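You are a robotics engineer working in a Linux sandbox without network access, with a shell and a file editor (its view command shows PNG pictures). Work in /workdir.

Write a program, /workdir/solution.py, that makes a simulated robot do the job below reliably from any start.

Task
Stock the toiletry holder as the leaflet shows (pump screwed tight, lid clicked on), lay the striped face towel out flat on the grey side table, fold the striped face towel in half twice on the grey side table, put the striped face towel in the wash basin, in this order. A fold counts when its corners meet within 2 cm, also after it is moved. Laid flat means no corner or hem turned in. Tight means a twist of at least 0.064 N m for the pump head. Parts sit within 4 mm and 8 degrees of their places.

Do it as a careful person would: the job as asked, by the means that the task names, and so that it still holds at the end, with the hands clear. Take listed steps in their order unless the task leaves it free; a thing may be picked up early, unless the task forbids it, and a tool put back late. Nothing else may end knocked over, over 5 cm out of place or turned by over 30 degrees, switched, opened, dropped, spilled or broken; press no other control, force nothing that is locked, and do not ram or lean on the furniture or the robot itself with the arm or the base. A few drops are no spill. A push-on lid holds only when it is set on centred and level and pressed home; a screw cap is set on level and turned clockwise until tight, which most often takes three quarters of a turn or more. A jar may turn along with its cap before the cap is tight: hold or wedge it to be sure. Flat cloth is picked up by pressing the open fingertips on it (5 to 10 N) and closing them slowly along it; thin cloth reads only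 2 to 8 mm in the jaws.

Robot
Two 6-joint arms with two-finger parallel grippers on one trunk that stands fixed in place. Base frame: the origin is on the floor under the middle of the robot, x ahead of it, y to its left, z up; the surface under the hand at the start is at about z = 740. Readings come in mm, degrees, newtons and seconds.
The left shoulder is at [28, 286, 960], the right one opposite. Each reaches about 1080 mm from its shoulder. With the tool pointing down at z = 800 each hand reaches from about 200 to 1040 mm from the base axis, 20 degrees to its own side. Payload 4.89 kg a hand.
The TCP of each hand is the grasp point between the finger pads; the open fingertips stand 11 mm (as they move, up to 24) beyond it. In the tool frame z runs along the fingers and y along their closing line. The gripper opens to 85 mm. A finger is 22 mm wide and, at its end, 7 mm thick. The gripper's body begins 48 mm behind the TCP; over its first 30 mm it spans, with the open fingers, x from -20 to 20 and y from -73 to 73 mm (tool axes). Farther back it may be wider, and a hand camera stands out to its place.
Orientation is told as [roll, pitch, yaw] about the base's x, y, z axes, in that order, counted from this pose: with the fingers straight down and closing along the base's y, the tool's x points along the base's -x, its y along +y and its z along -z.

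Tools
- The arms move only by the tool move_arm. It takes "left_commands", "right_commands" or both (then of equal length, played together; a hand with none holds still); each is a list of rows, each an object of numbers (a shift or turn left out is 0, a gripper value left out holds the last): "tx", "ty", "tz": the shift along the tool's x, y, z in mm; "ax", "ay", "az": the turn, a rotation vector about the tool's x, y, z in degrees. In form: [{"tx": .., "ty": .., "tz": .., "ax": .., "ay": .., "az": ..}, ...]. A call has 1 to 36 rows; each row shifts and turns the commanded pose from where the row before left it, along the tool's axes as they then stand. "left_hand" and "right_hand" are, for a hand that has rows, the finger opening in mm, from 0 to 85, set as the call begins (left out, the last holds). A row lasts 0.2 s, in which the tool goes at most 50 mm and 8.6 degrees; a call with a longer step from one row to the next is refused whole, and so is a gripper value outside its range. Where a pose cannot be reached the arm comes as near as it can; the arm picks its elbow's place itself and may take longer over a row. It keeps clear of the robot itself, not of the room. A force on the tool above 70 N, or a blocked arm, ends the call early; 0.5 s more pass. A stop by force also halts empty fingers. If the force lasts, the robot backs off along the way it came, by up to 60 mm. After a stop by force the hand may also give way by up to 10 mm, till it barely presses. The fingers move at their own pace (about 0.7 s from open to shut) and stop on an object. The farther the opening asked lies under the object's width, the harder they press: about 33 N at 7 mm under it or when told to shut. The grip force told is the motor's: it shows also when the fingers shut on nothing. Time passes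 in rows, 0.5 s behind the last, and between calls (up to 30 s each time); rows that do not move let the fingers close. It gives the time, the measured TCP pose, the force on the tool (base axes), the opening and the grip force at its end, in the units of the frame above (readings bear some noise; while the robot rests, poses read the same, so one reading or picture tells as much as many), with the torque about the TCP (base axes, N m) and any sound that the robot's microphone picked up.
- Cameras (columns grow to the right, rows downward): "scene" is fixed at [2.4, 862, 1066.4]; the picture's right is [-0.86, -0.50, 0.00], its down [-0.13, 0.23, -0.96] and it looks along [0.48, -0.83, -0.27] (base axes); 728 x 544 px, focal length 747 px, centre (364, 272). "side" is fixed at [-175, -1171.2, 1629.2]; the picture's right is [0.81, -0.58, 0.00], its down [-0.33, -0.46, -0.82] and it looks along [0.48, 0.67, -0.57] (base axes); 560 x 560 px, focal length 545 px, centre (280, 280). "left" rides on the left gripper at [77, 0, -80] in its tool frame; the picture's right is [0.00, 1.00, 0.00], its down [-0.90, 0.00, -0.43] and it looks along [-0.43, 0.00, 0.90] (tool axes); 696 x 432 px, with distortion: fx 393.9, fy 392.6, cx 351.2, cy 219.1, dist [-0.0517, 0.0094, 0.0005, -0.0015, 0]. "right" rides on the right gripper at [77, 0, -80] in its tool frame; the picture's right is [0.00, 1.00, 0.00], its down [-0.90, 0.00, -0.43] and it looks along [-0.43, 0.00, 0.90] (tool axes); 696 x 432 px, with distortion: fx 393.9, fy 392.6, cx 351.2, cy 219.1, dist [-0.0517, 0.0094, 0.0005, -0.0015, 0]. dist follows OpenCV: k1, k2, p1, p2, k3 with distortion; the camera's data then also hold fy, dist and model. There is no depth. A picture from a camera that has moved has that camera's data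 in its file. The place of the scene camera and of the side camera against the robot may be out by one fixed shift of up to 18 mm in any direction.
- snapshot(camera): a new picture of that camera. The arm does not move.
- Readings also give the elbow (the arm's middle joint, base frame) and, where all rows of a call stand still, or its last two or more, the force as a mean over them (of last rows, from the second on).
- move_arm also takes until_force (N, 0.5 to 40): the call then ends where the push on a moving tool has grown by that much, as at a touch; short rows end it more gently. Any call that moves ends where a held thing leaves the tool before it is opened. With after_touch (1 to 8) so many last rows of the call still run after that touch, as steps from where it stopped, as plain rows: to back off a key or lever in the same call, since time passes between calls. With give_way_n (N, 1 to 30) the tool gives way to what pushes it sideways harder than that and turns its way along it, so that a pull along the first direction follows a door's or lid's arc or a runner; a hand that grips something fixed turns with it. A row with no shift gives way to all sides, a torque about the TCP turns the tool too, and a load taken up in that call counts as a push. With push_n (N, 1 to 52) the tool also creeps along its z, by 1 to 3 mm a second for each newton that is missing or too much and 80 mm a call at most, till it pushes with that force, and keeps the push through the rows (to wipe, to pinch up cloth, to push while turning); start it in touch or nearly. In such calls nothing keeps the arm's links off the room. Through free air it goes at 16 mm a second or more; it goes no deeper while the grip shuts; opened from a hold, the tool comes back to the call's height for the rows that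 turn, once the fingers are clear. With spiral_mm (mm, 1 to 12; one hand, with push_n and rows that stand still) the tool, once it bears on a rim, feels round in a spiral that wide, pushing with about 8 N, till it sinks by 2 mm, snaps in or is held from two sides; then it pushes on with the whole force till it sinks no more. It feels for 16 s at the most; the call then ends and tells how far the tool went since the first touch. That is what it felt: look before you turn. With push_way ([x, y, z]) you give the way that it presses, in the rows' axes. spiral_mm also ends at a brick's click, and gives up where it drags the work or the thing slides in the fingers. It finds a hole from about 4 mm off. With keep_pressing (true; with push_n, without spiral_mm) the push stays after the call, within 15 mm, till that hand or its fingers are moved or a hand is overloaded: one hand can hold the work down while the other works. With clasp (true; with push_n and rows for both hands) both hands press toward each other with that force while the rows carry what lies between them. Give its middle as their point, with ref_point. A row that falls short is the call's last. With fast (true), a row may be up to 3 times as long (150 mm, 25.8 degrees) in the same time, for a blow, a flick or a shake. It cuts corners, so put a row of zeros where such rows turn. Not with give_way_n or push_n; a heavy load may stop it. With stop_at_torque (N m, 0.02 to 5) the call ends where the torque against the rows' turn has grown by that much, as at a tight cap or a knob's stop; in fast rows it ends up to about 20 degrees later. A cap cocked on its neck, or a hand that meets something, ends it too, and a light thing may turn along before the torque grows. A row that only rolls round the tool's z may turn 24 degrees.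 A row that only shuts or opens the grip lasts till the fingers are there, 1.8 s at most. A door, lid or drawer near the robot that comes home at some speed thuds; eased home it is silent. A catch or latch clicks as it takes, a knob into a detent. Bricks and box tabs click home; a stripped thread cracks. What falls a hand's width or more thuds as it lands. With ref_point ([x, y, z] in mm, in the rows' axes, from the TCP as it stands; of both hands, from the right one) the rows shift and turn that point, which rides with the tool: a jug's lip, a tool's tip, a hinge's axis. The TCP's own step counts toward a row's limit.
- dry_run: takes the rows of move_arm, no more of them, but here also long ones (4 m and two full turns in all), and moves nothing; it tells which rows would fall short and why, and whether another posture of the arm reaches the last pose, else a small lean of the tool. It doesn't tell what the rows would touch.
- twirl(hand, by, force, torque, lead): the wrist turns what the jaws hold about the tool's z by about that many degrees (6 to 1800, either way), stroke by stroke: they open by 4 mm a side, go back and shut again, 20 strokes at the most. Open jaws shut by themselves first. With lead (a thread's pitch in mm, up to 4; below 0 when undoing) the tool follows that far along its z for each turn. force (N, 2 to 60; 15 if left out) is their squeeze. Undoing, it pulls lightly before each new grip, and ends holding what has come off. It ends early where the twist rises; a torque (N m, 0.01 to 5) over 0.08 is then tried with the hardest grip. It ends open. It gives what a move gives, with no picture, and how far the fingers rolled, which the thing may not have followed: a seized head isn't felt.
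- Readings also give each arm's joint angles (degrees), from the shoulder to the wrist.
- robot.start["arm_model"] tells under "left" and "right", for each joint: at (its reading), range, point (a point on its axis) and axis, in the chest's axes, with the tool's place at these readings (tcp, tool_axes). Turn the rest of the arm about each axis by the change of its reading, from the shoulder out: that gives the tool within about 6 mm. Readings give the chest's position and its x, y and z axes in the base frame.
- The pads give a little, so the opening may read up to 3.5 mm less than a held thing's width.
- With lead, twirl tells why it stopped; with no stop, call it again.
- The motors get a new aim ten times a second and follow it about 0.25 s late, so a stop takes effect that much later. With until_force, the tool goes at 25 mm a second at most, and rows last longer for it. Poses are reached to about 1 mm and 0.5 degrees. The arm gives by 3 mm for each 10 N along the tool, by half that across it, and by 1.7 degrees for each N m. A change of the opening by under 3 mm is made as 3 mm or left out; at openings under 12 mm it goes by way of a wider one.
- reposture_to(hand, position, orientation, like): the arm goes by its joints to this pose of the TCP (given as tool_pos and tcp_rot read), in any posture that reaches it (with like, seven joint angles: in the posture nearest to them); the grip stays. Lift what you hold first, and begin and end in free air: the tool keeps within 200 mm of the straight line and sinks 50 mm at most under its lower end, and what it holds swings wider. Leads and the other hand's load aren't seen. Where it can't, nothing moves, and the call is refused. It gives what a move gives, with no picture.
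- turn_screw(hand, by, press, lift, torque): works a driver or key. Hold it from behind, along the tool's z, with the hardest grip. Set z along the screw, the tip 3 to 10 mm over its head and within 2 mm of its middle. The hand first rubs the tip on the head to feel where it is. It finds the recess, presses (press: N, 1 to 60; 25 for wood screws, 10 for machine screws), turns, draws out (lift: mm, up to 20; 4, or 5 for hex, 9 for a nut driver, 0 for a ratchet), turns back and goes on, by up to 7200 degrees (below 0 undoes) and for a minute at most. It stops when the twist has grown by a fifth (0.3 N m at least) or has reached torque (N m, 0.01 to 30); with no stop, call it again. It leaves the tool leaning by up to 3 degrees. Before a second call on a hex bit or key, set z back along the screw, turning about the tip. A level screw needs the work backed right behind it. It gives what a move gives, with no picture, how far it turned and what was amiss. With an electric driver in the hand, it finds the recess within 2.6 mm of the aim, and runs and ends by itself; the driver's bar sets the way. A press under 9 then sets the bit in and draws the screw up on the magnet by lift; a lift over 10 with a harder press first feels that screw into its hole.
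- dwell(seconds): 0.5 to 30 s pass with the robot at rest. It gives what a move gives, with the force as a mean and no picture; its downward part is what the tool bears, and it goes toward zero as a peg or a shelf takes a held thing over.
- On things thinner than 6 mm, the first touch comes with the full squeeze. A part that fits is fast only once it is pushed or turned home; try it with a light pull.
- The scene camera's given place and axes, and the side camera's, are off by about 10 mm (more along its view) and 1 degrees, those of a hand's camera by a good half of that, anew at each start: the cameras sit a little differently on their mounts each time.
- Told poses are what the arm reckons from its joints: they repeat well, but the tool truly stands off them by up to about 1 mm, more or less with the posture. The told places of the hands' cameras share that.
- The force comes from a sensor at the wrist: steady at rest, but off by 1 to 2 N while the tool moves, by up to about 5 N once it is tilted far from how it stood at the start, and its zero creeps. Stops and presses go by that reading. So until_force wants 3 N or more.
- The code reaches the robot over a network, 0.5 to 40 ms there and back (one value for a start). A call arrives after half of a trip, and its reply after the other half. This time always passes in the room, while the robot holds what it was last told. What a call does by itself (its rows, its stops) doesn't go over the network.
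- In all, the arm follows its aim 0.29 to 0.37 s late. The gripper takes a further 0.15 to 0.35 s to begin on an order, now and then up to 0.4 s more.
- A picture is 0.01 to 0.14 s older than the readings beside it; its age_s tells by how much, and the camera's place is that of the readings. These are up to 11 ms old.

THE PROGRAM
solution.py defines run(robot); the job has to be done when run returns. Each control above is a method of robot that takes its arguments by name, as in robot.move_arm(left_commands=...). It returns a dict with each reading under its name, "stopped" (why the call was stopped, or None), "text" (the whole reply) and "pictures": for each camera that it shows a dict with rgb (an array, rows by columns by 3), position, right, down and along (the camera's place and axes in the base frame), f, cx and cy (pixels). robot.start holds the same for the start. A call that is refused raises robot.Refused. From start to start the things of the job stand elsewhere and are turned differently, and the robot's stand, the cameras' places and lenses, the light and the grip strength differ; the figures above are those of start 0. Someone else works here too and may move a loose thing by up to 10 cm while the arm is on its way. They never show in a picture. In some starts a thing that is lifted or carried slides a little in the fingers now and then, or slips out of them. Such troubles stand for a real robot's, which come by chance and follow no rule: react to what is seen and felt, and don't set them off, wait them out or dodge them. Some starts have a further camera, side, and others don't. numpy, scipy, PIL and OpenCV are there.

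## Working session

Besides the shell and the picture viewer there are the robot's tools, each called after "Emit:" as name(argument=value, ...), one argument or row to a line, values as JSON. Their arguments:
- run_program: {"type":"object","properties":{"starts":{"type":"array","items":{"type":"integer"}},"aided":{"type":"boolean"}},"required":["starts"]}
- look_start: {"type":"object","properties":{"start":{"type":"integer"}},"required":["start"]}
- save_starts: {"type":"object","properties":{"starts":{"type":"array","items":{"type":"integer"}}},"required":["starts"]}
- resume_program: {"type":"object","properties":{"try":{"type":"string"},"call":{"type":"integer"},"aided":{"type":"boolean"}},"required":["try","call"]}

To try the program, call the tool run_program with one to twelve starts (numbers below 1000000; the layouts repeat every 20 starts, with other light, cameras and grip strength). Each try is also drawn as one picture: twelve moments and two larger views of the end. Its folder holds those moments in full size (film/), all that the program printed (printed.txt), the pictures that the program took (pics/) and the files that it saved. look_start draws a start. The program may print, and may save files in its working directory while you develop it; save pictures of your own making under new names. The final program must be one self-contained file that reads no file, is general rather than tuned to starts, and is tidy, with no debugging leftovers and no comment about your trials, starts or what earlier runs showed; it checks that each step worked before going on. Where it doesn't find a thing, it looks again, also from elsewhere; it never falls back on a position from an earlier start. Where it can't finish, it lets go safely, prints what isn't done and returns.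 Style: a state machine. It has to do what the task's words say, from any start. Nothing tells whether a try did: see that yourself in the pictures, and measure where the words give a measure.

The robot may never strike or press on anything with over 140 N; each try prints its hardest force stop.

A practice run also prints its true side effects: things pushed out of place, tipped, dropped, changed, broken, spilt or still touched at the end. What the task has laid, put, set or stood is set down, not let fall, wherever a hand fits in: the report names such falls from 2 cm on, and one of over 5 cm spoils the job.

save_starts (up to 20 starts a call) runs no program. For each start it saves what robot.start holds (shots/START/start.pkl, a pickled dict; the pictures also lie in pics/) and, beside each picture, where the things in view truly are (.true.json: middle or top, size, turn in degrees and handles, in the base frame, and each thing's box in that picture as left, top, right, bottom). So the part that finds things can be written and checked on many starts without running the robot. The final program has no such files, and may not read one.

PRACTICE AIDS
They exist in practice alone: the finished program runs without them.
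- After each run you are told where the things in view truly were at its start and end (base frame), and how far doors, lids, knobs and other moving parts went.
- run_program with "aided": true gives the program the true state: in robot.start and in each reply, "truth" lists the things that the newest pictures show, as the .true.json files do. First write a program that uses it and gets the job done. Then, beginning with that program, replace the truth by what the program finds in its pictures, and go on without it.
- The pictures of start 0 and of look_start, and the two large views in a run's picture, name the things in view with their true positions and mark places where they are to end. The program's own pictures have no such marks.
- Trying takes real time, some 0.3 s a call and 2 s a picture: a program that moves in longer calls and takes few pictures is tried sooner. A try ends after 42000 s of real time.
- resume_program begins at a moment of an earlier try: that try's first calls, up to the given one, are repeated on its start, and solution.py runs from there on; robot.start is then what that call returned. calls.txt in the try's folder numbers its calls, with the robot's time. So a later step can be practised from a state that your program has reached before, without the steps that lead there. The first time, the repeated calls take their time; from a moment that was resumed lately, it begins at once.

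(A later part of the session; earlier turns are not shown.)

Emit:
run_program(
  starts=[0,1,2,3,4,5,7,8,11,14,16,17],
  aided=true,
)

```text
start 0: the program ran to its end; ended at 244 s after 170 calls; force stops 0; side effects: wc basin was pushed out of place; gym tee was pushed out of place; picture: runs/018_start0/film.png
truly, at the start (base frame, mm): toiletry holder middle [591.0, 197.0, 763.0], turned 98.0 degrees; body wash bottle middle [424.0, 360.0, 786.0], turned 135.0 degrees; soap dish middle [434.0, 147.0, 755.0], turned -93.0 degrees; guest soap middle [347.0, 311.0, 757.0], turned -93.0 degrees; sipping beaker middle [315.0, 124.0, 781.0], turned 3.0 degrees; pump head middle [396.0, 232.0, 764.0], turned 104.0 degrees; spout lid middle [338.0, 231.0, 761.0], turned -93.0 degrees; striped face towel middle [502.0, -110.0, 763.0], its own corners [[585.0, -27.0, 743.0], [505.0, -152.0, 742.0], [535.0, -220.0, 743.0], [437.0, 30.0, 746.0]], 28% lying open; grey side table top [610.0, -120.0, 740.0], turned -90.0 degrees; basin top [445.0, -445.0, 744.0], turned -93.0 degrees; bed bath leaflet middle [828.0, -127.0, 873.0], turned -94.0 degrees; pump stand middle [438.0, 232.0, 771.0], turned -93.0 degrees; toiletry board middle [458.0, 225.0, 743.0], turned -93.0 degrees; wash basin middle [445.0, -445.0, 765.0], turned -93.0 degrees; green school t-shirt middle [778.0, 244.0, 772.0], its own corners (two of the hem, then the upper outer ends) [[699.0, 240.0, 741.0], [771.0, 248.0, 741.0], [827.0, 146.0, 741.0], [723.0, 321.0, 741.0]], the middle of its top edge [862.0, 221.0, 745.0], 20% lying open
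truly, at the end (base frame, mm): toiletry holder middle [591.0, 197.0, 763.0], turned 98.0 degrees; body wash bottle middle [424.0, 360.0, 786.0], turned 135.0 degrees; soap dish middle [434.0, 147.0, 755.0], turned -93.0 degrees; guest soap middle [347.0, 311.0, 757.0], turned -93.0 degrees; sipping beaker middle [306.0, 126.0, 781.0], turned 6.0 degrees; pump head middle [396.0, 232.0, 764.0], turned 103.0 degrees; spout lid middle [338.0, 231.0, 761.0], turned -93.0 degrees; striped face towel middle [536.0, -371.0, 757.0], its own corners [[568.0, -223.0, 743.0], [593.0, -440.0, 793.0], [373.0, -362.0, 743.0], [640.0, -394.0, 743.0]], 35% lying open; grey side table top [610.0, -120.0, 740.0], turned -90.0 degrees; basin top [437.0, -546.0, 744.0], turned -88.0 degrees; green school t-shirt middle [584.0, -196.0, 768.0], its own corners (two of the hem, then the upper outer ends) [[567.0, -224.0, 746.0], [586.0, -115.0, 743.0], [452.0, -172.0, 741.0], [512.0, -180.0, 741.0]], the middle of its top edge [565.0, -207.0, 772.0], 22% lying open; bed bath leaflet middle [828.0, -127.0, 873.0], turned -94.0 degrees; pump stand middle [438.0, 232.0, 771.0], turned -93.0 degrees; toiletry board middle [458.0, 225.0, 743.0], turned -93.0 degrees; wash basin middle [437.0, -546.0, 765.0], turned -88.0 degrees
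truly, parts that move: art kit box right side turns from 90 (shut) to 0 (open) degrees: 0 at the start, 0 to 0 on the way, 0 at the end; art kit box right front ear turns from 90 (shut) to 0 (open) degrees: -0 at the start, -0 to -0 on the way, -0 at the end; art kit box front wall turns from 90 (shut) to 0 (open) degrees: -0 at the start, -0 to -0 on the way, -0 at the end

start 1: the program ran to its end; ended at 259 s after 169 calls; force stops 0; side effects: wc beaker on the floor; wc basin was pushed out of place; picture: runs/018_start1/film.png
truly, at the start (base frame, mm): toiletry holder middle [510.0, 225.0, 763.0], turned -90.0 degrees; body wash bottle middle [370.0, 323.0, 787.0], turned 42.0 degrees; soap dish middle [390.0, 145.0, 755.0], turned -90.0 degrees; guest soap middle [287.0, 339.0, 757.0], turned -54.0 degrees; sipping beaker middle [260.0, 106.0, 781.0], turned 82.0 degrees; pump head middle [415.0, 254.0, 764.0], turned 8.0 degrees; spout lid middle [290.0, 224.0, 761.0], turned -90.0 degrees; striped face towel middle [466.0, -134.0, 765.0], its own corners [[530.0, -21.0, 743.0], [462.0, -179.0, 742.0], [507.0, -246.0, 743.0], [373.0, -8.0, 746.0]], 28% lying open; grey side table top [560.0, -120.0, 740.0], turned -90.0 degrees; basin top [471.0, -450.0, 744.0], turned -84.0 degrees; green school t-shirt middle [728.0, 245.0, 772.0], its own corners (two of the hem, then the upper outer ends) [[649.0, 240.0, 741.0], [721.0, 248.0, 741.0], [777.0, 146.0, 741.0], [673.0, 322.0, 741.0]], the middle of its top edge [812.0, 222.0, 745.0], 20% lying open; wash basin middle [471.0, -450.0, 765.0], turned -84.0 degrees; bed bath leaflet middle [784.0, -130.0, 873.0], turned -87.0 degrees; spiral notebook middle [745.0, 550.0, 783.0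], turned -180.0 degrees; pump stand middle [390.0, 231.0, 771.0], turned -90.0 degrees; toiletry board middle [410.0, 225.0, 743.0], turned -90.0 degrees
truly, at the end (base frame, mm): toiletry holder middle [510.0, 225.0, 763.0], turned -90.0 degrees; body wash bottle middle [370.0, 323.0, 787.0], turned 42.0 degrees; soap dish middle [390.0, 145.0, 755.0], turned -90.0 degrees; guest soap middle [287.0, 339.0, 757.0], turned -54.0 degrees; sipping beaker middle [199.0, 404.0, 24.0], turned 171.0 degrees; pump head middle [416.0, 254.0, 764.0], turned 7.0 degrees; spout lid middle [290.0, 224.0, 761.0], turned -90.0 degrees; striped face towel middle [348.0, -156.0, 753.0], its own corners [[255.0, 46.0, 753.0], [364.0, -317.0, 748.0], [492.0, -326.0, 747.0], [427.0, -110.0, 747.0]], 41% lying open; grey side table top [560.0, -120.0, 740.0], turned -90.0 degrees; basin top [476.0, -506.0, 744.0], turned -88.0 degrees; pump stand middle [390.0, 231.0, 771.0], turned -90.0 degrees; toiletry board middle [410.0, 225.0, 743.0], turned -90.0 degrees; wash basin middle [476.0, -506.0, 765.0], turned -88.0 degrees

start 2: the program ran to its end; ended at 255 s after 163 calls; force stops 0; side effects: gym tee was pushed out of place; picture: runs/018_start2/film.png
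truly, at the start (base frame, mm): toiletry holder middle [570.0, 323.0, 763.0], turned -95.0 degrees; body wash bottle middle [471.0, 436.0, 787.0], turned -109.0 degrees; soap dish middle [444.0, 253.0, 755.0], turned -95.0 degrees; guest soap middle [299.0, 435.0, 755.0], turned -22.0 degrees; sipping beaker middle [320.0, 240.0, 781.0], turned -166.0 degrees; pump head middle [437.0, 318.0, 765.0], turned -29.0 degrees; spout lid middle [316.0, 326.0, 761.0], turned -112.0 degrees; striped face towel middle [499.0, -30.0, 765.0], its own corners [[581.0, 46.0, 743.0], [495.0, -81.0, 742.0], [531.0, -145.0, 743.0], [419.0, 98.0, 746.0]], 28% lying open; grey side table top [610.0, -20.0, 740.0], turned -90.0 degrees; basin top [490.0, -395.0, 744.0], turned -90.0 degrees; pump stand middle [451.0, 339.0, 771.0], turned -95.0 degrees; toiletry board middle [470.0, 331.0, 743.0], turned -95.0 degrees; bed bath leaflet middle [775.0, -18.0, 873.0], turned -85.0 degrees; wash basin middle [490.0, -395.0, 765.0], turned -90.0 degrees; green school t-shirt middle [778.0, 344.0, 772.0], its own corners (two of the hem, then the upper outer ends) [[699.0, 340.0, 741.0], [771.0, 348.0, 741.0], [827.0, 246.0, 741.0], [723.0, 421.0, 741.0]], the middle of its top edge [862.0, 321.0, 745.0], 20% lying open
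truly, at the end (base frame, mm): toiletry holder middle [570.0, 323.0, 763.0], turned -95.0 degrees; body wash bottle middle [471.0, 436.0, 787.0], turned -109.0 degrees; soap dish middle [444.0, 253.0, 755.0], turned -95.0 degrees; guest soap middle [299.0, 435.0, 755.0], turned -22.0 degrees; sipping beaker middle [320.0, 240.0, 781.0], turned -166.0 degrees; pump head middle [437.0, 318.0, 765.0], turned -29.0 degrees; spout lid middle [316.0, 326.0, 761.0], turned -112.0 degrees; striped face towel middle [590.0, 99.0, 765.0], its own corners [[543.0, 55.0, 743.0], [640.0, 57.0, 743.0], [653.0, 164.0, 745.0], [617.0, 171.0, 744.0]], 20% lying open; grey side table top [610.0, -20.0, 740.0], turned -90.0 degrees; basin top [490.0, -411.0, 744.0], turned -90.0 degrees; green school t-shirt middle [548.0, -124.0, 767.0], its own corners (two of the hem, then the upper outer ends) [[527.0, -183.0, 742.0], [590.0, -133.0, 741.0], [612.0, -109.0, 743.0], [442.0, -35.0, 741.0]], the middle of its top edge [571.0, -74.0, 749.0], 22% lying open; bed bath leaflet middle [775.0, -18.0, 873.0], turned -85.0 degrees; wash basin middle [490.0, -411.0, 765.0], turned -90.0 degrees; pump stand middle [451.0, 339.0, 771.0], turned -95.0 degrees; toiletry board middle [470.0, 331.0, 743.0], turned -95.0 degrees
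truly, parts that move: art kit box front wall turns from 90 (shut) to 0 (open) degrees: -0 at the start, -0 to -0 on the way, -0 at the end; art kit box left front ear turns from 90 (shut) to 0 (open) degrees: -0 at the start, -0 to -0 on the way, -0 at the end

start 3: the program ran to its end; ended at 299 s after 200 calls; force stops 0; side effects: none; picture: runs/018_start3/film.png
truly, at the start (base frame, mm): toiletry holder middle [656.0, 205.0, 761.0], turned -93.0 degrees; body wash bottle middle [495.0, 388.0, 787.0], turned -75.0 degrees; soap dish middle [512.0, 211.0, 755.0], turned 76.0 degrees; guest soap middle [357.0, 162.0, 757.0], turned -19.0 degrees; sipping beaker middle [623.0, 374.0, 781.0], turned -122.0 degrees; pump head middle [520.0, 305.0, 758.0], turned -162.0 degrees; spout lid middle [354.0, 286.0, 761.0], turned 141.0 degrees; striped face towel middle [568.0, -63.0, 765.0], its own corners [[642.0, 39.0, 743.0], [569.0, -107.0, 742.0], [618.0, -165.0, 746.0], [507.0, 82.0, 746.0]], 28% lying open; grey side table top [660.0, -70.0, 740.0], turned -90.0 degrees; basin top [511.0, -422.0, 744.0], turned -89.0 degrees; bed bath leaflet middle [861.0, -42.0, 873.0], turned -93.0 degrees; pump stand middle [488.0, 289.0, 771.0], turned -91.0 degrees; toiletry board middle [508.0, 283.0, 743.0], turned -91.0 degrees; green school t-shirt middle [828.0, 295.0, 772.0], its own corners (two of the hem, then the upper outer ends) [[749.0, 290.0, 741.0], [821.0, 298.0, 741.0], [877.0, 196.0, 741.0], [773.0, 372.0, 741.0]], the middle of its top edge [912.0, 272.0, 745.0], 20% lying open; wash basin middle [511.0, -422.0, 765.0], turned -89.0 degrees
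truly, at the end (base frame, mm): toiletry holder middle [656.0, 205.0, 761.0], turned -93.0 degrees; body wash bottle middle [495.0, 388.0, 787.0], turned -75.0 degrees; soap dish middle [512.0, 211.0, 755.0], turned 76.0 degrees; guest soap middle [357.0, 162.0, 757.0], turned -19.0 degrees; sipping beaker middle [623.0, 374.0, 781.0], turned -122.0 degrees; pump head middle [520.0, 305.0, 758.0], turned -162.0 degrees; spout lid middle [354.0, 286.0, 761.0], turned 141.0 degrees; striped face towel middle [534.0, -421.0, 757.0], its own corners [[435.0, -355.0, 760.0], [435.0, -375.0, 748.0], [437.0, -352.0, 754.0], [415.0, -393.0, 747.0]], 27% lying open; grey side table top [660.0, -70.0, 740.0], turned -90.0 degrees; basin top [511.0, -421.0, 744.0], turned -90.0 degrees; wash basin middle [511.0, -421.0, 765.0], turned -90.0 degrees; pump stand middle [488.0, 289.0, 771.0], turned -91.0 degrees; toiletry board middle [508.0, 283.0, 743.0], turned -91.0 degrees; folded green t-shirt middle [660.0, -384.0, 562.0], turned -89.0 degrees; folded green t-shirt middle [670.0, -380.0, 541.0], turned -91.0 degrees
truly, parts that move: art kit box lid turns from 90 (shut) to 0 (open) degrees: 0 at the start, 0 to 0 on the way, 0 at the end; art kit box back wall turns from 90 (shut) to 0 (open) degrees: -0 at the start, -0 to -0 on the way, -0 at the end

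start 4: the program ran to its end; ended at 248 s after 173 calls; force stops 0; side effects: none; picture: runs/018_start4/film.png
truly, at the start (base frame, mm): toiletry holder middle [652.0, 243.0, 763.0], turned 85.0 degrees; body wash bottle middle [565.0, 426.0, 783.0], turned 87.0 degrees; soap dish middle [540.0, 195.0, 755.0], turned -90.0 degrees; guest soap middle [461.0, 386.0, 757.0], turned 12.0 degrees; sipping beaker middle [438.0, 190.0, 781.0], turned -90.0 degrees; pump head middle [517.0, 294.0, 764.0], turned -123.0 degrees; spout lid middle [421.0, 293.0, 761.0], turned 155.0 degrees; striped face towel middle [600.0, -91.0, 764.0], its own corners [[670.0, 15.0, 743.0], [599.0, -142.0, 742.0], [642.0, -201.0, 743.0], [509.0, 37.0, 746.0]], 28% lying open; grey side table top [710.0, -70.0, 740.0], turned -90.0 degrees; basin top [639.0, -430.0, 744.0], turned -85.0 degrees; green school t-shirt middle [878.0, 294.0, 772.0], its own corners (two of the hem, then the upper outer ends) [[799.0, 290.0, 741.0], [871.0, 298.0, 741.0], [927.0, 196.0, 741.0], [823.0, 371.0, 741.0]], the middle of its top edge [962.0, 271.0, 745.0], 20% lying open; pump stand middle [540.0, 281.0, 771.0], turned -90.0 degrees; toiletry board middle [560.0, 275.0, 743.0], turned -90.0 degrees; spiral notebook middle [895.0, 600.0, 783.0], turned -180.0 degrees; bed bath leaflet middle [909.0, -73.0, 873.0], turned -88.0 degrees; wash basin middle [639.0, -430.0, 765.0], turned -85.0 degrees
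truly, at the end (base frame, mm): toiletry holder middle [652.0, 243.0, 763.0], turned 85.0 degrees; body wash bottle middle [565.0, 426.0, 783.0], turned 87.0 degrees; soap dish middle [540.0, 195.0, 755.0], turned -90.0 degrees; guest soap middle [461.0, 386.0, 757.0], turned 12.0 degrees; sipping beaker middle [438.0, 190.0, 781.0], turned -90.0 degrees; pump head middle [517.0, 294.0, 764.0], turned -123.0 degrees; spout lid middle [421.0, 293.0, 761.0], turned 155.0 degrees; striped face towel middle [669.0, -422.0, 756.0], its own corners [[555.0, -375.0, 757.0], [562.0, -359.0, 754.0], [578.0, -358.0, 749.0], [587.0, -350.0, 758.0]], 26% lying open; grey side table top [710.0, -70.0, 740.0], turned -90.0 degrees; basin top [640.0, -430.0, 744.0], turned -90.0 degrees; wash basin middle [640.0, -430.0, 765.0], turned -90.0 degrees; pump stand middle [540.0, 281.0, 771.0], turned -90.0 degrees; toiletry board middle [560.0, 275.0, 743.0], turned -90.0 degrees; pile board middle [810.0, -380.0, 528.0], turned -90.0 degrees

start 5: the program ran to its end; ended at 213 s after 156 calls; force stops 0; side effects: wc basin was pushed out of place; picture: runs/018_start5/film.png
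truly, at the start (base frame, mm): toiletry holder middle [614.0, 356.0, 763.0], turned 101.0 degrees; body wash bottle middle [505.0, 463.0, 787.0], turned -63.0 degrees; soap dish middle [490.0, 295.0, 755.0], turned -90.0 degrees; guest soap middle [426.0, 485.0, 757.0], turned 171.0 degrees; sipping beaker middle [388.0, 290.0, 781.0], turned -90.0 degrees; pump head middle [484.0, 381.0, 785.0], turned -90.0 degrees; spout lid middle [402.0, 372.0, 761.0], turned -90.0 degrees; striped face towel middle [544.0, 32.0, 765.0], its own corners [[618.0, 129.0, 743.0], [541.0, -15.0, 742.0], [577.0, -83.0, 743.0], [463.0, 169.0, 746.0]], 28% lying open; grey side table top [660.0, 30.0, 740.0], turned -90.0 degrees; basin top [512.0, -315.0, 744.0], turned -79.0 degrees; pump stand middle [490.0, 381.0, 771.0], turned -90.0 degrees; toiletry board middle [510.0, 375.0, 743.0], turned -90.0 degrees; wash basin middle [512.0, -315.0, 765.0], turned -79.0 degrees; bed bath leaflet middle [890.0, 25.0, 873.0], turned -92.0 degrees; green school t-shirt middle [828.0, 394.0, 772.0], its own corners (two of the hem, then the upper outer ends) [[749.0, 390.0, 741.0], [821.0, 398.0, 741.0], [877.0, 296.0, 741.0], [773.0, 471.0, 741.0]], the middle of its top edge [912.0, 371.0, 745.0], 20% lying open
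truly, at the end (base frame, mm): toiletry holder middle [614.0, 356.0, 763.0], turned 101.0 degrees; body wash bottle middle [505.0, 463.0, 787.0], turned -63.0 degrees; soap dish middle [490.0, 295.0, 755.0], turned -90.0 degrees; guest soap middle [426.0, 485.0, 757.0], turned 171.0 degrees; sipping beaker middle [388.0, 290.0, 781.0], turned -90.0 degrees; pump head middle [484.0, 381.0, 785.0], turned -90.0 degrees; spout lid middle [402.0, 372.0, 761.0], turned -90.0 degrees; striped face towel middle [666.0, -130.0, 763.0], its own corners [[676.0, -209.0, 743.0], [729.0, -191.0, 754.0], [706.0, -135.0, 755.0], [722.0, -104.0, 742.0]], 21% lying open; grey side table top [660.0, 30.0, 740.0], turned -90.0 degrees; basin top [519.0, -374.0, 744.0], turned -84.0 degrees; wash basin middle [519.0, -374.0, 765.0], turned -84.0 degrees; bed bath leaflet middle [890.0, 25.0, 873.0], turned -92.0 degrees; folded green t-shirt middle [660.0, -285.0, 562.0], turned -89.0 degrees; folded green t-shirt middle [670.0, -281.0, 541.0], turned -91.0 degrees; pile board middle [760.0, -280.0, 528.0], turned -90.0 degrees; gym kit tray middle [898.0, -332.0, 546.0], turned -90.0 degrees
truly, parts that move: art kit box left back ear turns from 90 (shut) to 0 (open) degrees: 0 at the start, 0 to 0 on the way, 0 at the end
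spread the towel is not where it was
spread the towel is not where it was
spread the towel is not where it was
spread the towel is not where it was

start 7: the program ran to its end; ended at 272 s after 166 calls; force stops 0; side effects: wc beaker on the floor; wc basin was pushed out of place; picture: runs/018_start7/film.png
truly, at the start (base frame, mm): toiletry holder middle [603.0, 314.0, 762.0], turned 83.0 degrees; body wash bottle middle [478.0, 372.0, 787.0], turned -170.0 degrees; soap dish middle [490.0, 195.0, 755.0], turned -90.0 degrees; guest soap middle [378.0, 392.0, 757.0], turned -84.0 degrees; sipping beaker middle [337.0, 178.0, 779.0], turned 29.0 degrees; pump head middle [464.0, 285.0, 765.0], turned 145.0 degrees; spout lid middle [402.0, 275.0, 761.0], turned -176.0 degrees; striped face towel middle [532.0, -88.0, 765.0], its own corners [[589.0, 22.0, 743.0], [528.0, -136.0, 742.0], [576.0, -199.0, 743.0], [443.0, 38.0, 746.0]], 28% lying open; grey side table top [660.0, -70.0, 740.0], turned -90.0 degrees; basin top [563.0, -417.0, 744.0], turned -95.0 degrees; green school t-shirt middle [828.0, 294.0, 772.0], its own corners (two of the hem, then the upper outer ends) [[749.0, 290.0, 741.0], [821.0, 298.0, 741.0], [877.0, 196.0, 741.0], [773.0, 371.0, 741.0]], the middle of its top edge [912.0, 271.0, 745.0], 20% lying open; pump stand middle [490.0, 281.0, 771.0], turned -90.0 degrees; toiletry board middle [510.0, 275.0, 743.0], turned -90.0 degrees; spiral notebook middle [845.0, 600.0, 783.0], turned -180.0 degrees; wash basin middle [563.0, -417.0, 765.0], turned -95.0 degrees; bed bath leaflet middle [879.0, -57.0, 873.0], turned -89.0 degrees
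truly, at the end (base frame, mm): toiletry holder middle [603.0, 314.0, 762.0], turned 83.0 degrees; body wash bottle middle [478.0, 372.0, 787.0], turned -170.0 degrees; soap dish middle [490.0, 195.0, 755.0], turned -90.0 degrees; guest soap middle [378.0, 392.0, 757.0], turned -84.0 degrees; sipping beaker middle [241.0, 703.0, 24.0], turned -36.0 degrees; pump head middle [463.0, 285.0, 765.0], turned 145.0 degrees; spout lid middle [402.0, 275.0, 761.0], turned -176.0 degrees; striped face towel middle [427.0, -118.0, 752.0], its own corners [[427.0, -365.0, 743.0], [567.0, -27.0, 750.0], [352.0, 113.0, 743.0], [506.0, -136.0, 749.0]], 44% lying open; grey side table top [660.0, -70.0, 740.0], turned -90.0 degrees; basin top [557.0, -469.0, 744.0], turned -88.0 degrees; wash basin middle [557.0, -469.0, 765.0], turned -88.0 degrees; pump stand middle [490.0, 281.0, 771.0], turned -90.0 degrees

start 8: the program ran to its end; ended at 260 s after 183 calls; force stops 1, the hardest at 71 N; side effects: wc beaker on the floor; wc basin was pushed out of place; gym tee was pushed out of place; picture: runs/018_start8/film.png
truly, at the start (base frame, mm): toiletry holder middle [613.0, 282.0, 763.0], turned -88.0 degrees; body wash bottle middle [517.0, 375.0, 787.0], turned 35.0 degrees; soap dish middle [495.0, 198.0, 755.0], turned -88.0 degrees; guest soap middle [401.0, 383.0, 757.0], turned 13.0 degrees; sipping beaker middle [396.0, 145.0, 779.0], turned 19.0 degrees; pump head middle [526.0, 290.0, 758.0], turned 113.0 degrees; spout lid middle [393.0, 274.0, 761.0], turned -88.0 degrees; striped face towel middle [541.0, -73.0, 765.0], its own corners [[612.0, 32.0, 743.0], [535.0, -119.0, 742.0], [580.0, -183.0, 743.0], [452.0, 58.0, 746.0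]], 27% lying open; grey side table top [660.0, -70.0, 740.0], turned -90.0 degrees; basin top [525.0, -393.0, 744.0], turned -80.0 degrees; pump stand middle [493.0, 284.0, 771.0], turned -88.0 degrees; toiletry board middle [513.0, 279.0, 743.0], turned -88.0 degrees; wash basin middle [525.0, -393.0, 765.0], turned -80.0 degrees; bed bath leaflet middle [889.0, -51.0, 873.0], turned -90.0 degrees
truly, at the end (base frame, mm): toiletry holder middle [613.0, 282.0, 763.0], turned -88.0 degrees; body wash bottle middle [517.0, 375.0, 787.0], turned 35.0 degrees; soap dish middle [495.0, 198.0, 755.0], turned -88.0 degrees; guest soap middle [401.0, 383.0, 757.0], turned 13.0 degrees; sipping beaker middle [324.0, 151.0, 24.0], turned 95.0 degrees; pump head middle [526.0, 290.0, 759.0], turned 113.0 degrees; spout lid middle [393.0, 274.0, 761.0], turned -88.0 degrees; striped face towel middle [710.0, -24.0, 759.0], its own corners [[660.0, 12.0, 743.0], [684.0, 37.0, 744.0], [722.0, -140.0, 745.0], [795.0, -19.0, 754.0]], 28% lying open; grey side table top [660.0, -70.0, 740.0], turned -90.0 degrees; basin top [533.0, -460.0, 744.0], turned -85.0 degrees; bed bath leaflet middle [889.0, -51.0, 873.0], turned -90.0 degrees; green school t-shirt middle [527.0, -210.0, 759.0], its own corners (two of the hem, then the upper outer ends) [[584.0, -272.0, 742.0], [597.0, -22.0, 760.0], [358.0, -147.0, 757.0], [459.0, -325.0, 741.0]], the middle of its top edge [504.0, -281.0, 745.0], 39% lying open
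truly, parts that move: art kit box left front ear turns from 90 (shut) to 0 (open) degrees: -0 at the start, -0 to -0 on the way, -0 at the end; art kit box left back ear turns from 90 (shut) to 0 (open) degrees: 0 at the start, 0 to 0 on the way, 0 at the end

start 11: the program ran to its end; ended at 268 s after 163 calls; force stops 0; side effects: wc basin was pushed out of place; picture: runs/018_start11/film.png
truly, at the start (base frame, mm): toiletry holder middle [539.0, 253.0, 762.0], turned 76.0 degrees; body wash bottle middle [426.0, 420.0, 787.0], turned 72.0 degrees; soap dish middle [386.0, 249.0, 755.0], turned -92.0 degrees; guest soap middle [266.0, 419.0, 757.0], turned 142.0 degrees; sipping beaker middle [534.0, 433.0, 781.0], turned 37.0 degrees; pump head middle [417.0, 313.0, 758.0], turned -48.0 degrees; spout lid middle [318.0, 324.0, 761.0], turned 167.0 degrees; striped face towel middle [466.0, -34.0, 765.0], its own corners [[530.0, 79.0, 743.0], [462.0, -80.0, 742.0], [507.0, -146.0, 743.0], [373.0, 92.0, 746.0]], 28% lying open; grey side table top [560.0, -20.0, 740.0], turned -90.0 degrees; basin top [405.0, -347.0, 744.0], turned -91.0 degrees; bed bath leaflet middle [773.0, -10.0, 873.0], turned -93.0 degrees; pump stand middle [388.0, 335.0, 771.0], turned -92.0 degrees; toiletry board middle [408.0, 328.0, 743.0], turned -92.0 degrees; wash basin middle [405.0, -347.0, 765.0], turned -91.0 degrees; green school t-shirt middle [728.0, 344.0, 772.0], its own corners (two of the hem, then the upper outer ends) [[649.0, 340.0, 741.0], [721.0, 348.0, 741.0], [777.0, 246.0, 741.0], [673.0, 421.0, 741.0]], the middle of its top edge [812.0, 321.0, 745.0], 20% lying open
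truly, at the end (base frame, mm): toiletry holder middle [539.0, 253.0, 762.0], turned 76.0 degrees; body wash bottle middle [426.0, 420.0, 787.0], turned 72.0 degrees; soap dish middle [386.0, 249.0, 755.0], turned -92.0 degrees; guest soap middle [266.0, 419.0, 757.0], turned 142.0 degrees; sipping beaker middle [534.0, 433.0, 781.0], turned 37.0 degrees; pump head middle [417.0, 313.0, 758.0], turned -48.0 degrees; spout lid middle [318.0, 324.0, 761.0], turned 167.0 degrees; striped face towel middle [374.0, -103.0, 745.0], its own corners [[330.0, 104.0, 751.0], [287.0, -299.0, 755.0], [433.0, -315.0, 743.0], [480.0, 96.0, 743.0]], 73% lying open; grey side table top [560.0, -20.0, 740.0], turned -90.0 degrees; basin top [404.0, -459.0, 744.0], turned -90.0 degrees; wash basin middle [404.0, -459.0, 765.0], turned -90.0 degrees

start 14: the program ran to its end; ended at 314 s after 210 calls; force stops 0; side effects: none; picture: runs/018_start14/film.png
truly, at the start (base frame, mm): toiletry holder middle [683.0, 307.0, 762.0], turned 74.0 degrees; body wash bottle middle [575.0, 476.0, 787.0], turned 5.0 degrees; soap dish middle [523.0, 303.0, 755.0], turned 11.0 degrees; guest soap middle [458.0, 478.0, 757.0], turned -93.0 degrees; sipping beaker middle [417.0, 265.0, 781.0], turned -90.0 degrees; pump head middle [564.0, 443.0, 767.0], turned 73.0 degrees; spout lid middle [416.0, 384.0, 761.0], turned 121.0 degrees; striped face towel middle [595.0, 9.0, 765.0], its own corners [[658.0, 120.0, 743.0], [591.0, -39.0, 742.0], [633.0, -103.0, 743.0], [502.0, 137.0, 746.0]], 28% lying open; grey side table top [710.0, 30.0, 740.0], turned -90.0 degrees; basin top [571.0, -324.0, 744.0], turned -93.0 degrees; pump stand middle [540.0, 381.0,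 771.0], turned -90.0 degrees; bed bath leaflet middle [919.0, 28.0, 873.0], turned -89.0 degrees; wash basin middle [571.0, -324.0, 765.0], turned -93.0 degrees; toiletry board middle [560.0, 375.0, 743.0], turned -90.0 degrees
truly, at the end (base frame, mm): toiletry holder middle [683.0, 307.0, 762.0], turned 74.0 degrees; body wash bottle middle [575.0, 476.0, 787.0], turned 5.0 degrees; soap dish middle [523.0, 303.0, 755.0], turned 11.0 degrees; guest soap middle [458.0, 478.0, 757.0], turned -93.0 degrees; sipping beaker middle [417.0, 265.0, 781.0], turned -90.0 degrees; pump head middle [564.0, 443.0, 767.0], turned 73.0 degrees; spout lid middle [416.0, 384.0, 761.0], turned 121.0 degrees; striped face towel middle [592.0, -321.0, 756.0], its own corners [[476.0, -282.0, 758.0], [481.0, -258.0, 755.0], [492.0, -261.0, 748.0], [506.0, -257.0, 760.0]], 26% lying open; grey side table top [710.0, 30.0, 740.0], turned -90.0 degrees; basin top [571.0, -324.0, 744.0], turned -90.0 degrees; wash basin middle [571.0, -324.0, 765.0], turned -90.0 degrees; pump stand middle [540.0, 381.0, 771.0], turned -90.0 degrees; toiletry board middle [560.0, 375.0, 743.0], turned -90.0 degrees; folded green t-shirt middle [710.0, -285.0, 562.0], turned -89.0 degrees; folded green t-shirt middle [720.0, -281.0, 541.0], turned -91.0 degrees
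spread a corner was missed

start 16: the program ran to its end; ended at 149 s after 116 calls; force stops 0; side effects: none; picture: runs/018_start16/film.png
truly, at the start (base frame, mm): toiletry holder middle [590.0, 376.0, 763.0], turned -108.0 degrees; body wash bottle middle [420.0, 485.0, 787.0], turned 127.0 degrees; soap dish middle [440.0, 295.0, 755.0], turned -90.0 degrees; guest soap middle [308.0, 462.0, 757.0], turned -118.0 degrees; sipping beaker middle [313.0, 243.0, 779.0], turned -72.0 degrees; pump head middle [428.0, 357.0, 763.0], turned -32.0 degrees; spout lid middle [340.0, 374.0, 761.0], turned -90.0 degrees; striped face towel middle [483.0, 27.0, 764.0], its own corners [[543.0, 140.0, 743.0], [479.0, -20.0, 742.0], [521.0, -87.0, 743.0], [397.0, 157.0, 746.0]], 29% lying open; grey side table top [610.0, 30.0, 740.0], turned -90.0 degrees; basin top [587.0, -338.0, 744.0], turned -91.0 degrees; pump stand middle [440.0, 381.0, 771.0], turned -90.0 degrees; toiletry board middle [460.0, 375.0, 743.0], turned -90.0 degrees; green school t-shirt middle [778.0, 394.0, 772.0], its own corners (two of the hem, then the upper outer ends) [[699.0, 390.0, 741.0], [771.0, 398.0, 741.0], [827.0, 296.0, 741.0], [723.0, 471.0, 741.0]], the middle of its top edge [862.0, 371.0, 745.0], 20% lying open; bed bath leaflet middle [741.0, 19.0, 873.0], turned -89.0 degrees; wash basin middle [587.0, -338.0, 765.0], turned -91.0 degrees; spiral notebook middle [795.0, 700.0, 783.0], turned -180.0 degrees
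truly, at the end (base frame, mm): toiletry holder middle [590.0, 376.0, 763.0], turned -108.0 degrees; body wash bottle middle [420.0, 485.0, 787.0], turned 127.0 degrees; soap dish middle [440.0, 295.0, 755.0], turned -90.0 degrees; guest soap middle [308.0, 462.0, 757.0], turned -118.0 degrees; sipping beaker middle [291.0, 250.0, 781.0], turned -91.0 degrees; pump head middle [428.0, 357.0, 764.0], turned -32.0 degrees; spout lid middle [340.0, 374.0, 761.0], turned -90.0 degrees; striped face towel middle [564.0, -106.0, 767.0], its own corners [[633.0, -111.0, 783.0], [645.0, -114.0, 749.0], [485.0, -71.0, 743.0], [624.0, -49.0, 746.0]], 17% lying open; grey side table top [610.0, 30.0, 740.0], turned -90.0 degrees; basin top [586.0, -357.0, 744.0], turned -90.0 degrees; green school t-shirt middle [778.0, 394.0, 772.0], its own corners (two of the hem, then the upper outer ends) [[699.0, 390.0, 741.0], [771.0, 398.0, 741.0], [827.0, 296.0, 741.0], [723.0, 471.0, 741.0]], the middle of its top edge [862.0, 371.0, 745.0], 20% lying open; spiral notebook middle [795.0, 700.0, 783.0], turned -180.0 degrees; grade four kit box middle [1080.0, 715.0, 820.0], turned -90.0 degrees; wash basin middle [586.0, -357.0, 765.0], turned -90.0 degrees; art kit box right front ear middle [644.0, 374.0, 526.0], turned to -0.0 degrees (shut 90.0, open 0.0); toiletry board middle [460.0, 375.0, 743.0], turned -90.0 degrees
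truly, parts that move: art kit box right front ear turns from 90 (shut) to 0 (open) degrees: -0 at the start, -0 to -0 on the way, -0 at the end
spread the towel is not where it was
spread the towel is not where it was
spread the towel is not where it was
spread the towel is not where it was

start 17: the program ran to its end; ended at 274 s after 184 calls; force stops 1, the hardest at 70 N; side effects: wc beaker on the floor; gym tee was pushed out of place; picture: runs/018_start17/film.png
truly, at the start (base frame, mm): toiletry holder middle [660.0, 325.0, 763.0], turned -90.0 degrees; body wash bottle middle [529.0, 428.0, 787.0], turned -156.0 degrees; soap dish middle [531.0, 262.0, 755.0], turned 92.0 degrees; guest soap middle [424.0, 410.0, 757.0], turned 147.0 degrees; sipping beaker middle [403.0, 223.0, 781.0], turned 80.0 degrees; pump head middle [534.0, 331.0, 785.0], turned -90.0 degrees; spout lid middle [422.0, 323.0, 761.0], turned -107.0 degrees; striped face towel middle [615.0, -49.0, 765.0], its own corners [[678.0, 63.0, 743.0], [612.0, -96.0, 742.0], [653.0, -161.0, 743.0], [522.0, 79.0, 746.0]], 28% lying open; grey side table top [710.0, -20.0, 740.0], turned -90.0 degrees; basin top [601.0, -377.0, 744.0], turned -94.0 degrees; pump stand middle [540.0, 331.0, 771.0], turned -90.0 degrees; toiletry board middle [560.0, 325.0, 743.0], turned -90.0 degrees; wash basin middle [601.0, -377.0, 765.0], turned -94.0 degrees; bed bath leaflet middle [850.0, -9.0, 873.0], turned -88.0 degrees; green school t-shirt middle [878.0, 344.0, 772.0], its own corners (two of the hem, then the upper outer ends) [[799.0, 340.0, 741.0], [871.0, 348.0, 741.0], [927.0, 246.0, 741.0], [823.0, 421.0, 741.0]], the middle of its top edge [962.0, 321.0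, 745.0], 20% lying open
truly, at the end (base frame, mm): toiletry holder middle [660.0, 325.0, 763.0], turned -90.0 degrees; body wash bottle middle [529.0, 428.0, 787.0], turned -156.0 degrees; soap dish middle [531.0, 262.0, 755.0], turned 92.0 degrees; guest soap middle [424.0, 410.0, 757.0], turned 147.0 degrees; sipping beaker middle [451.0, 231.0, 24.0], turned 87.0 degrees; pump head middle [534.0, 331.0, 785.0], turned -90.0 degrees; spout lid middle [422.0, 323.0, 761.0], turned -107.0 degrees; striped face towel middle [604.0, -2.0, 764.0], its own corners [[515.0, 33.0, 743.0], [495.0, -85.0, 743.0], [504.0, -6.0, 750.0], [646.0, -1.0, 743.0]], 28% lying open; grey side table top [710.0, -20.0, 740.0], turned -90.0 degrees; basin top [595.0, -415.0, 744.0], turned -88.0 degrees; bed bath leaflet middle [850.0, -9.0, 873.0], turned -88.0 degrees; green school t-shirt middle [631.0, 125.0, 761.0], its own corners (two of the hem, then the upper outer ends) [[624.0, 45.0, 741.0], [706.0, 61.0, 741.0], [742.0, 101.0, 741.0], [419.0, 220.0, 749.0]], the middle of its top edge [663.0, 180.0, 754.0], 29% lying open; pump stand middle [540.0, 331.0, 771.0], turned -90.0 degrees
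```

```bash
cd /workdir; for s in 0 2 5 16; do echo "--- $s"; grep -E 'chosen|pinched|taut|towel|!!|hover|== (lay|trail|fold|stow)' runs/018_start$s/notes.txt | cut -c1-170; done
```

```text
--- 0
== map_towel bottle 18 20.1
  towel True 32021.0 [[434.3, 32.3], [417.4, -189.8], [534.2, -223.5], [588.3, -13.2]] 142.1
  chosen {'left': (434.0, 32.0, 22), 'right': (534.0, -224.0, 29)}
  hover left [[1.6, -0.4]]
  hover right [[0.7, 0.9]]
  pinched [(2.9, [1.4, -1.3, -0.8]), (2.3, [0.2, 0.7, 1.8])]
== lay bottle 44 65.9
  taut 233 [-0.2 -0.7 -0.4] [0.4 0.2 0.1] 2.3 0.0
== trail bottle 45 69.6
  towel True 30007.0 [[678.1, 292.8], [763.0, 140.2], [881.6, 192.4], [834.5, 353.3]] 143.5
  chosen {'left': (707.0, 339.0, 30)}
  hover left [[-1.0, 1.2]]
  pinched [(2.3, [1.2, -1.0, 0.2])]
== trail bottle 65 93.0
  towel False 38985.5 [[554.1, 129.3], [609.2, -189.3], [699.5, -186.5], [742.4, 34.7]] 144.5
  chosen {'left': (610.0, -187.0, 68)}
  hover left [[0.5, 1.8]]
  pinched [(7.6, [0.9, -0.9, 6.6])]
== trail bottle 86 124.2
  towel False 54944.0 [[574.9, 76.2], [518.0, -252.6], [719.1, -246.0], [714.9, 59.1]] 104.4
  chosen {'left': (720.0, 57.0, -16), 'right': (548.0, -291.0, -19)}
  hover left [[-0.9, -2.3]]
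  hover right [[1.9, 1.1]]
  pinched [(3.6, [0.9, -1.7, -0.3]), (4.9, [0.7, 1.2, 1.1])]
== lay bottle 107 148.1
  taut 511 [-0.4 -0.4 -0.3] [ 0.4  0.2 -0.2] 3.2 4.3
  towel True 43357.0 [[373.0, 126.5], [340.2, 83.9], [614.5, -137.0], [683.7, -61.7]] 199.1
  chosen {'left': (614.0, -134.0, 85)}
  hover left [[-0.0, 2.2]]
  pinched [(5.9, [-0.3, -0.6, 4.1])]
== trail bottle 126 183.6
  towel False 68402.0 [[618.1, -6.9], [335.4, -414.5], [601.5, -451.1], [714.3, -147.6]] 135.9
  chosen {'left': (618.0, -15.0, 28)}
  hover left [[0.5, -0.9]]
  pinched [(4.0, [1.3, -2.1, -0.2])]
== trail bottle 146 209.0
  towel True 69230.0 [[511.4, -69.3], [336.0, -416.5], [600.5, -465.6], [712.5, -149.7]] 135.7
  chosen {'left': (514.0, -75.0, 34)}
  hover left [[1.0, -0.4]]
  pinched [(3.2, [1.3, -1.5, -0.5])]
== trail bottle 161 231.0
  towel True 70528.5 [[457.6, -144.6], [335.8, -416.3], [608.1, -462.8], [707.9, -181.1]] 135.8
--- 2
== map_towel bottle 18 20.1
  towel True 31646.0 [[417.1, 100.7], [423.1, -100.0], [531.7, -147.2], [581.5, 61.3]] 152.4
  chosen {'left': (417.0, 101.0, 29), 'right': (530.0, -144.0, -71)}
  hover left [[0.0, -1.2]]
  hover right [[1.7, -1.5]]
  pinched [(2.2, [0.7, -0.6, -1.1]), (3.3, [-0.2, -0.0, 4.1])]
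== lay bottle 44 61.0
  taut 380 [ 0.5 -2.1 -0.7] [ 0.2  2.  -0.7] 2.2 3.0
  towel True 109658.0 [[322.7, 157.5], [290.8, -246.3], [506.0, -264.5], [602.6, 151.8]] 43.8
  chosen {'left': (323.0, 157.0, 48), 'right': (291.0, -246.0, -141)}
  hover left [[0.3, -0.9]]
  hover right [[-0.6, 0.9]]
  pinched [(3.0, [0.7, -1.1, -1.2]), (5.2, [0.3, 0.5, 3.9])]
== lay bottle 61 95.4
  taut 395 [ 0.3 -1.1 -0.3] [0.2 2.1 0.1] 2.2 4.8
  towel True 105201.5 [[335.1, 168.8], [325.9, -245.5], [569.7, -255.6], [615.0, 159.4]] 32.7
  chosen {'left': (335.0, 169.0, 52), 'right': (330.0, -238.0, -51)}
  hover left [[0.6, 0.2]]
  hover right [[5.6, 0.1]]
  pinched [(3.0, [1.4, -1.3, -1.1]), (5.2, [2.8, 1.5, 0.9])]
== lay bottle 78 121.5
  taut 400 [-0.3 -2.7 -0.2] [-0.1  2.4 -0.3] 3.0 4.8
  towel True 107421.5 [[335.6, 168.8], [320.3, -244.8], [560.1, -276.4], [615.2, 142.6]] 31.8
  chosen {'left': (336.0, 169.0, -226), 'right': (320.0, -245.0, -136)}
  hover left [[0.5, -0.3]]
  hover right [[0.7, -0.9]]
  pinched [(3.7, [0.1, -1.0, 3.5]), (4.4, [0.1, -0.7, 4.3])]
== lay bottle 95 152.2
  taut 391 [-0.3 -2.5 -0.4] [-0.2  2.5 -0.4] 3.0 4.4
  towel True 103211.0 [[342.3, 169.9], [324.4, -255.6], [523.0, -237.0], [616.5, 143.7]] 55.8
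  chosen {'left': (342.0, 170.0, -233), 'right': (330.0, -241.0, -37)}
  hover left [[-0.5, -0.6]]
  hover right [[9.6, 2.2]]
  pinched [(3.7, [0.4, -1.4, 3.5]), (4.4, [0.1, 1.5, 3.6])]
== lay bottle 112 179.3
  taut 364 [-0.6 -0.5 -0.5] [ 0.2  0.4 -0.5] 0.0 4.4
== trail bottle 113 182.6
  towel True 27425.0 [[680.4, 400.3], [828.3, 226.8], [876.2, 275.1], [706.9, 441.2]] 153.9
  chosen {'left': (709.0, 441.0, 27)}
  hover left [[-0.4, 0.4]]
  pinched [(2.2, [1.5, -1.4, -0.9])]
== trail bottle 133 209.4
  towel False 65753.0 [[364.1, 64.0], [608.6, -181.7], [688.7, -154.4], [590.8, 187.9]] 104.0
  chosen {'left': (371.0, 60.0, 77)}
  hover left [[0.9, -0.3]]
  pinched [(2.2, [1.6, -0.2, -1.7])]
== trail bottle 154 241.0
  towel True 33155.0 [[427.5, -26.4], [497.7, -221.2], [646.9, -201.9], [583.5, -50.6]] 161.9
--- 5
== map_towel bottle 18 19.0
  towel True 32405.5 [[460.9, 171.4], [420.5, 85.5], [575.7, -82.4], [619.3, 131.3]] 168.1
  chosen {'left': (461.0, 171.0, 27), 'right': (578.0, -81.0, -66)}
  hover left [[1.3, -0.8]]
  hover right [[1.9, -1.9]]
  pinched [(2.8, [0.1, -1.3, -0.6]), (3.2, [0.5, 0.8, 2.8])]
== lay bottle 44 61.6
  taut 373 [-0.2 -2.8  0.2] [ 0.5  2.  -0.3] 2.5 2.8
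  towel True 107548.5 [[399.9, 201.5], [311.5, -165.1], [596.0, -226.0], [680.1, 182.8]] 29.2
  chosen {'left': (680.0, 183.0, -229), 'right': (596.0, -226.0, -56)}
  hover left [[-1.5, -1.4]]
  hover right [[-0.1, -2.0]]
  pinched [(2.5, [0.0, -1.8, -0.9]), (3.2, [1.4, 0.5, 3.7])]
== lay bottle 64 97.6
  taut 401 [-0.3 -1.  -0.7] [ 0.5 -0.1  0. ] 2.5 0.0
== trail bottle 65 98.7
  towel False 32583.5 [[587.4, 63.2], [512.0, -20.9], [743.7, -180.8], [790.9, -42.7]] 153.0
  chosen {'left': (512.0, -21.0, -265)}
  hover left [[0.9, -0.4]]
  pinched [(2.5, [2.0, -0.0, -1.1])]
== trail bottle 86 125.6
  towel True 23814.5 [[547.3, -100.6], [584.0, -183.7], [746.7, -227.3], [741.5, -52.4]] 176.7
  chosen {'left': (542.0, -113.0, 72)}
  hover left [[0.7, 0.1]]
  pinched [(2.8, [2.0, -0.3, 1.2])]
== trail bottle 100 146.4
  towel True 30406.0 [[567.6, -62.8], [525.4, -178.2], [663.2, -248.2], [752.5, -73.1]] 156.6
  chosen {'left': (568.0, -63.0, 62)}
  hover left [[0.5, -1.8]]
  pinched [(2.5, [1.9, -0.8, -0.9])]
== trail bottle 114 165.6
  towel True 22507.5 [[551.9, -66.7], [659.1, -218.2], [742.8, -177.2], [729.9, -43.3]] 161.8
  chosen {'left': (559.0, -77.0, 51)}
  hover left [[0.7, -0.5]]
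  pinched [(2.8, [1.8, -1.8, -0.8])]
== trail bottle 128 184.8
  towel True 25152.0 [[583.8, -97.3], [669.8, -239.3], [771.9, -156.5], [671.0, -34.5]] 155.2
  chosen {'left': (665.0, -236.0, 75)}
  hover left [[-4.1, 15.4]]
!! the towel is not where it was
  towel True 25093.5 [[583.0, -100.3], [670.3, -239.6], [771.9, -158.4], [666.5, -36.0]] 154.8
  chosen {'left': (664.0, -237.0, 76)}
  hover left [[-2.3, 16.9]]
!! the towel is not where it was
  towel True 24976.5 [[582.5, -105.6], [670.9, -239.2], [772.7, -157.1], [650.2, -33.2]] 159.5
  chosen {'left': (665.0, -236.0, 77)}
  hover left [[-3.5, 16.3]]
!! the towel is not where it was
  towel True 25101.0 [[581.9, -109.5], [670.9, -239.5], [772.6, -158.8], [667.5, -36.1]] 154.8
  chosen {'left': (665.0, -237.0, 75)}
  hover left [[-3.6, 17.1]]
!! the towel is not where it was
--- 16
== map_towel bottle 18 19.1
  towel True 32585.0 [[395.2, 158.7], [414.9, -53.1], [524.0, -90.3], [545.2, 143.5]] 149.0
  chosen {'left': (395.0, 159.0, 29), 'right': (523.0, -87.0, -65)}
  hover left [[1.1, -0.4]]
  hover right [[-0.7, 0.6]]
  pinched [(3.1, [0.7, -1.0, -0.4]), (3.5, [0.1, 0.3, 3.6])]
== lay bottle 44 58.5
  taut 377 [-0.2 -0.1 -0.3] [ 0.5  0.4 -0.7] 2.8 3.1
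  towel True 114264.5 [[273.0, 214.3], [273.0, -185.3], [527.6, -203.3], [562.0, 213.9]] 14.2
  chosen {'left': (562.0, 214.0, -225), 'right': (528.0, -203.0, -49)}
  hover left [[-1.2, -1.0]]
  hover right [[-0.9, 1.9]]
  pinched [(2.8, [-0.3, -1.5, -0.4]), (3.8, [0.8, 0.9, 3.9])]
== lay bottle 61 92.8
  taut 400 [ 0.  -0.2 -1.5] [ 0.5 -0.4 -1.3] 2.8 0.0
== trail bottle 62 93.8
  towel False 22527.5 [[679.2, 452.4], [736.1, 323.5], [869.3, 453.0], [836.1, 518.5]] 175.5
  chosen {'left': (841.0, 518.0, 52)}
  hover left [[-30.2, -39.9]]
!! the towel is not where it was
  towel False 22869.0 [[679.9, 453.3], [736.8, 324.0], [867.6, 496.6], [831.7, 518.5]] 177.7
  chosen {'left': (876.0, 501.0, 36)}
  hover left [[-62.0, -29.1]]
!! the towel is not where it was
  towel False 22420.5 [[681.8, 454.7], [736.4, 324.7], [869.0, 492.0], [834.4, 518.5]] 179.2
  chosen {'left': (877.0, 499.0, 40)}
  hover left [[-62.9, -28.2]]
!! the towel is not where it was
  towel False 22580.0 [[680.8, 454.2], [736.0, 325.4], [860.8, 500.4], [822.5, 518.5]] 181.8
  chosen {'left': (870.0, 505.0, 33)}
  hover left [[-57.0, -30.8]]
!! the towel is not where it was
```

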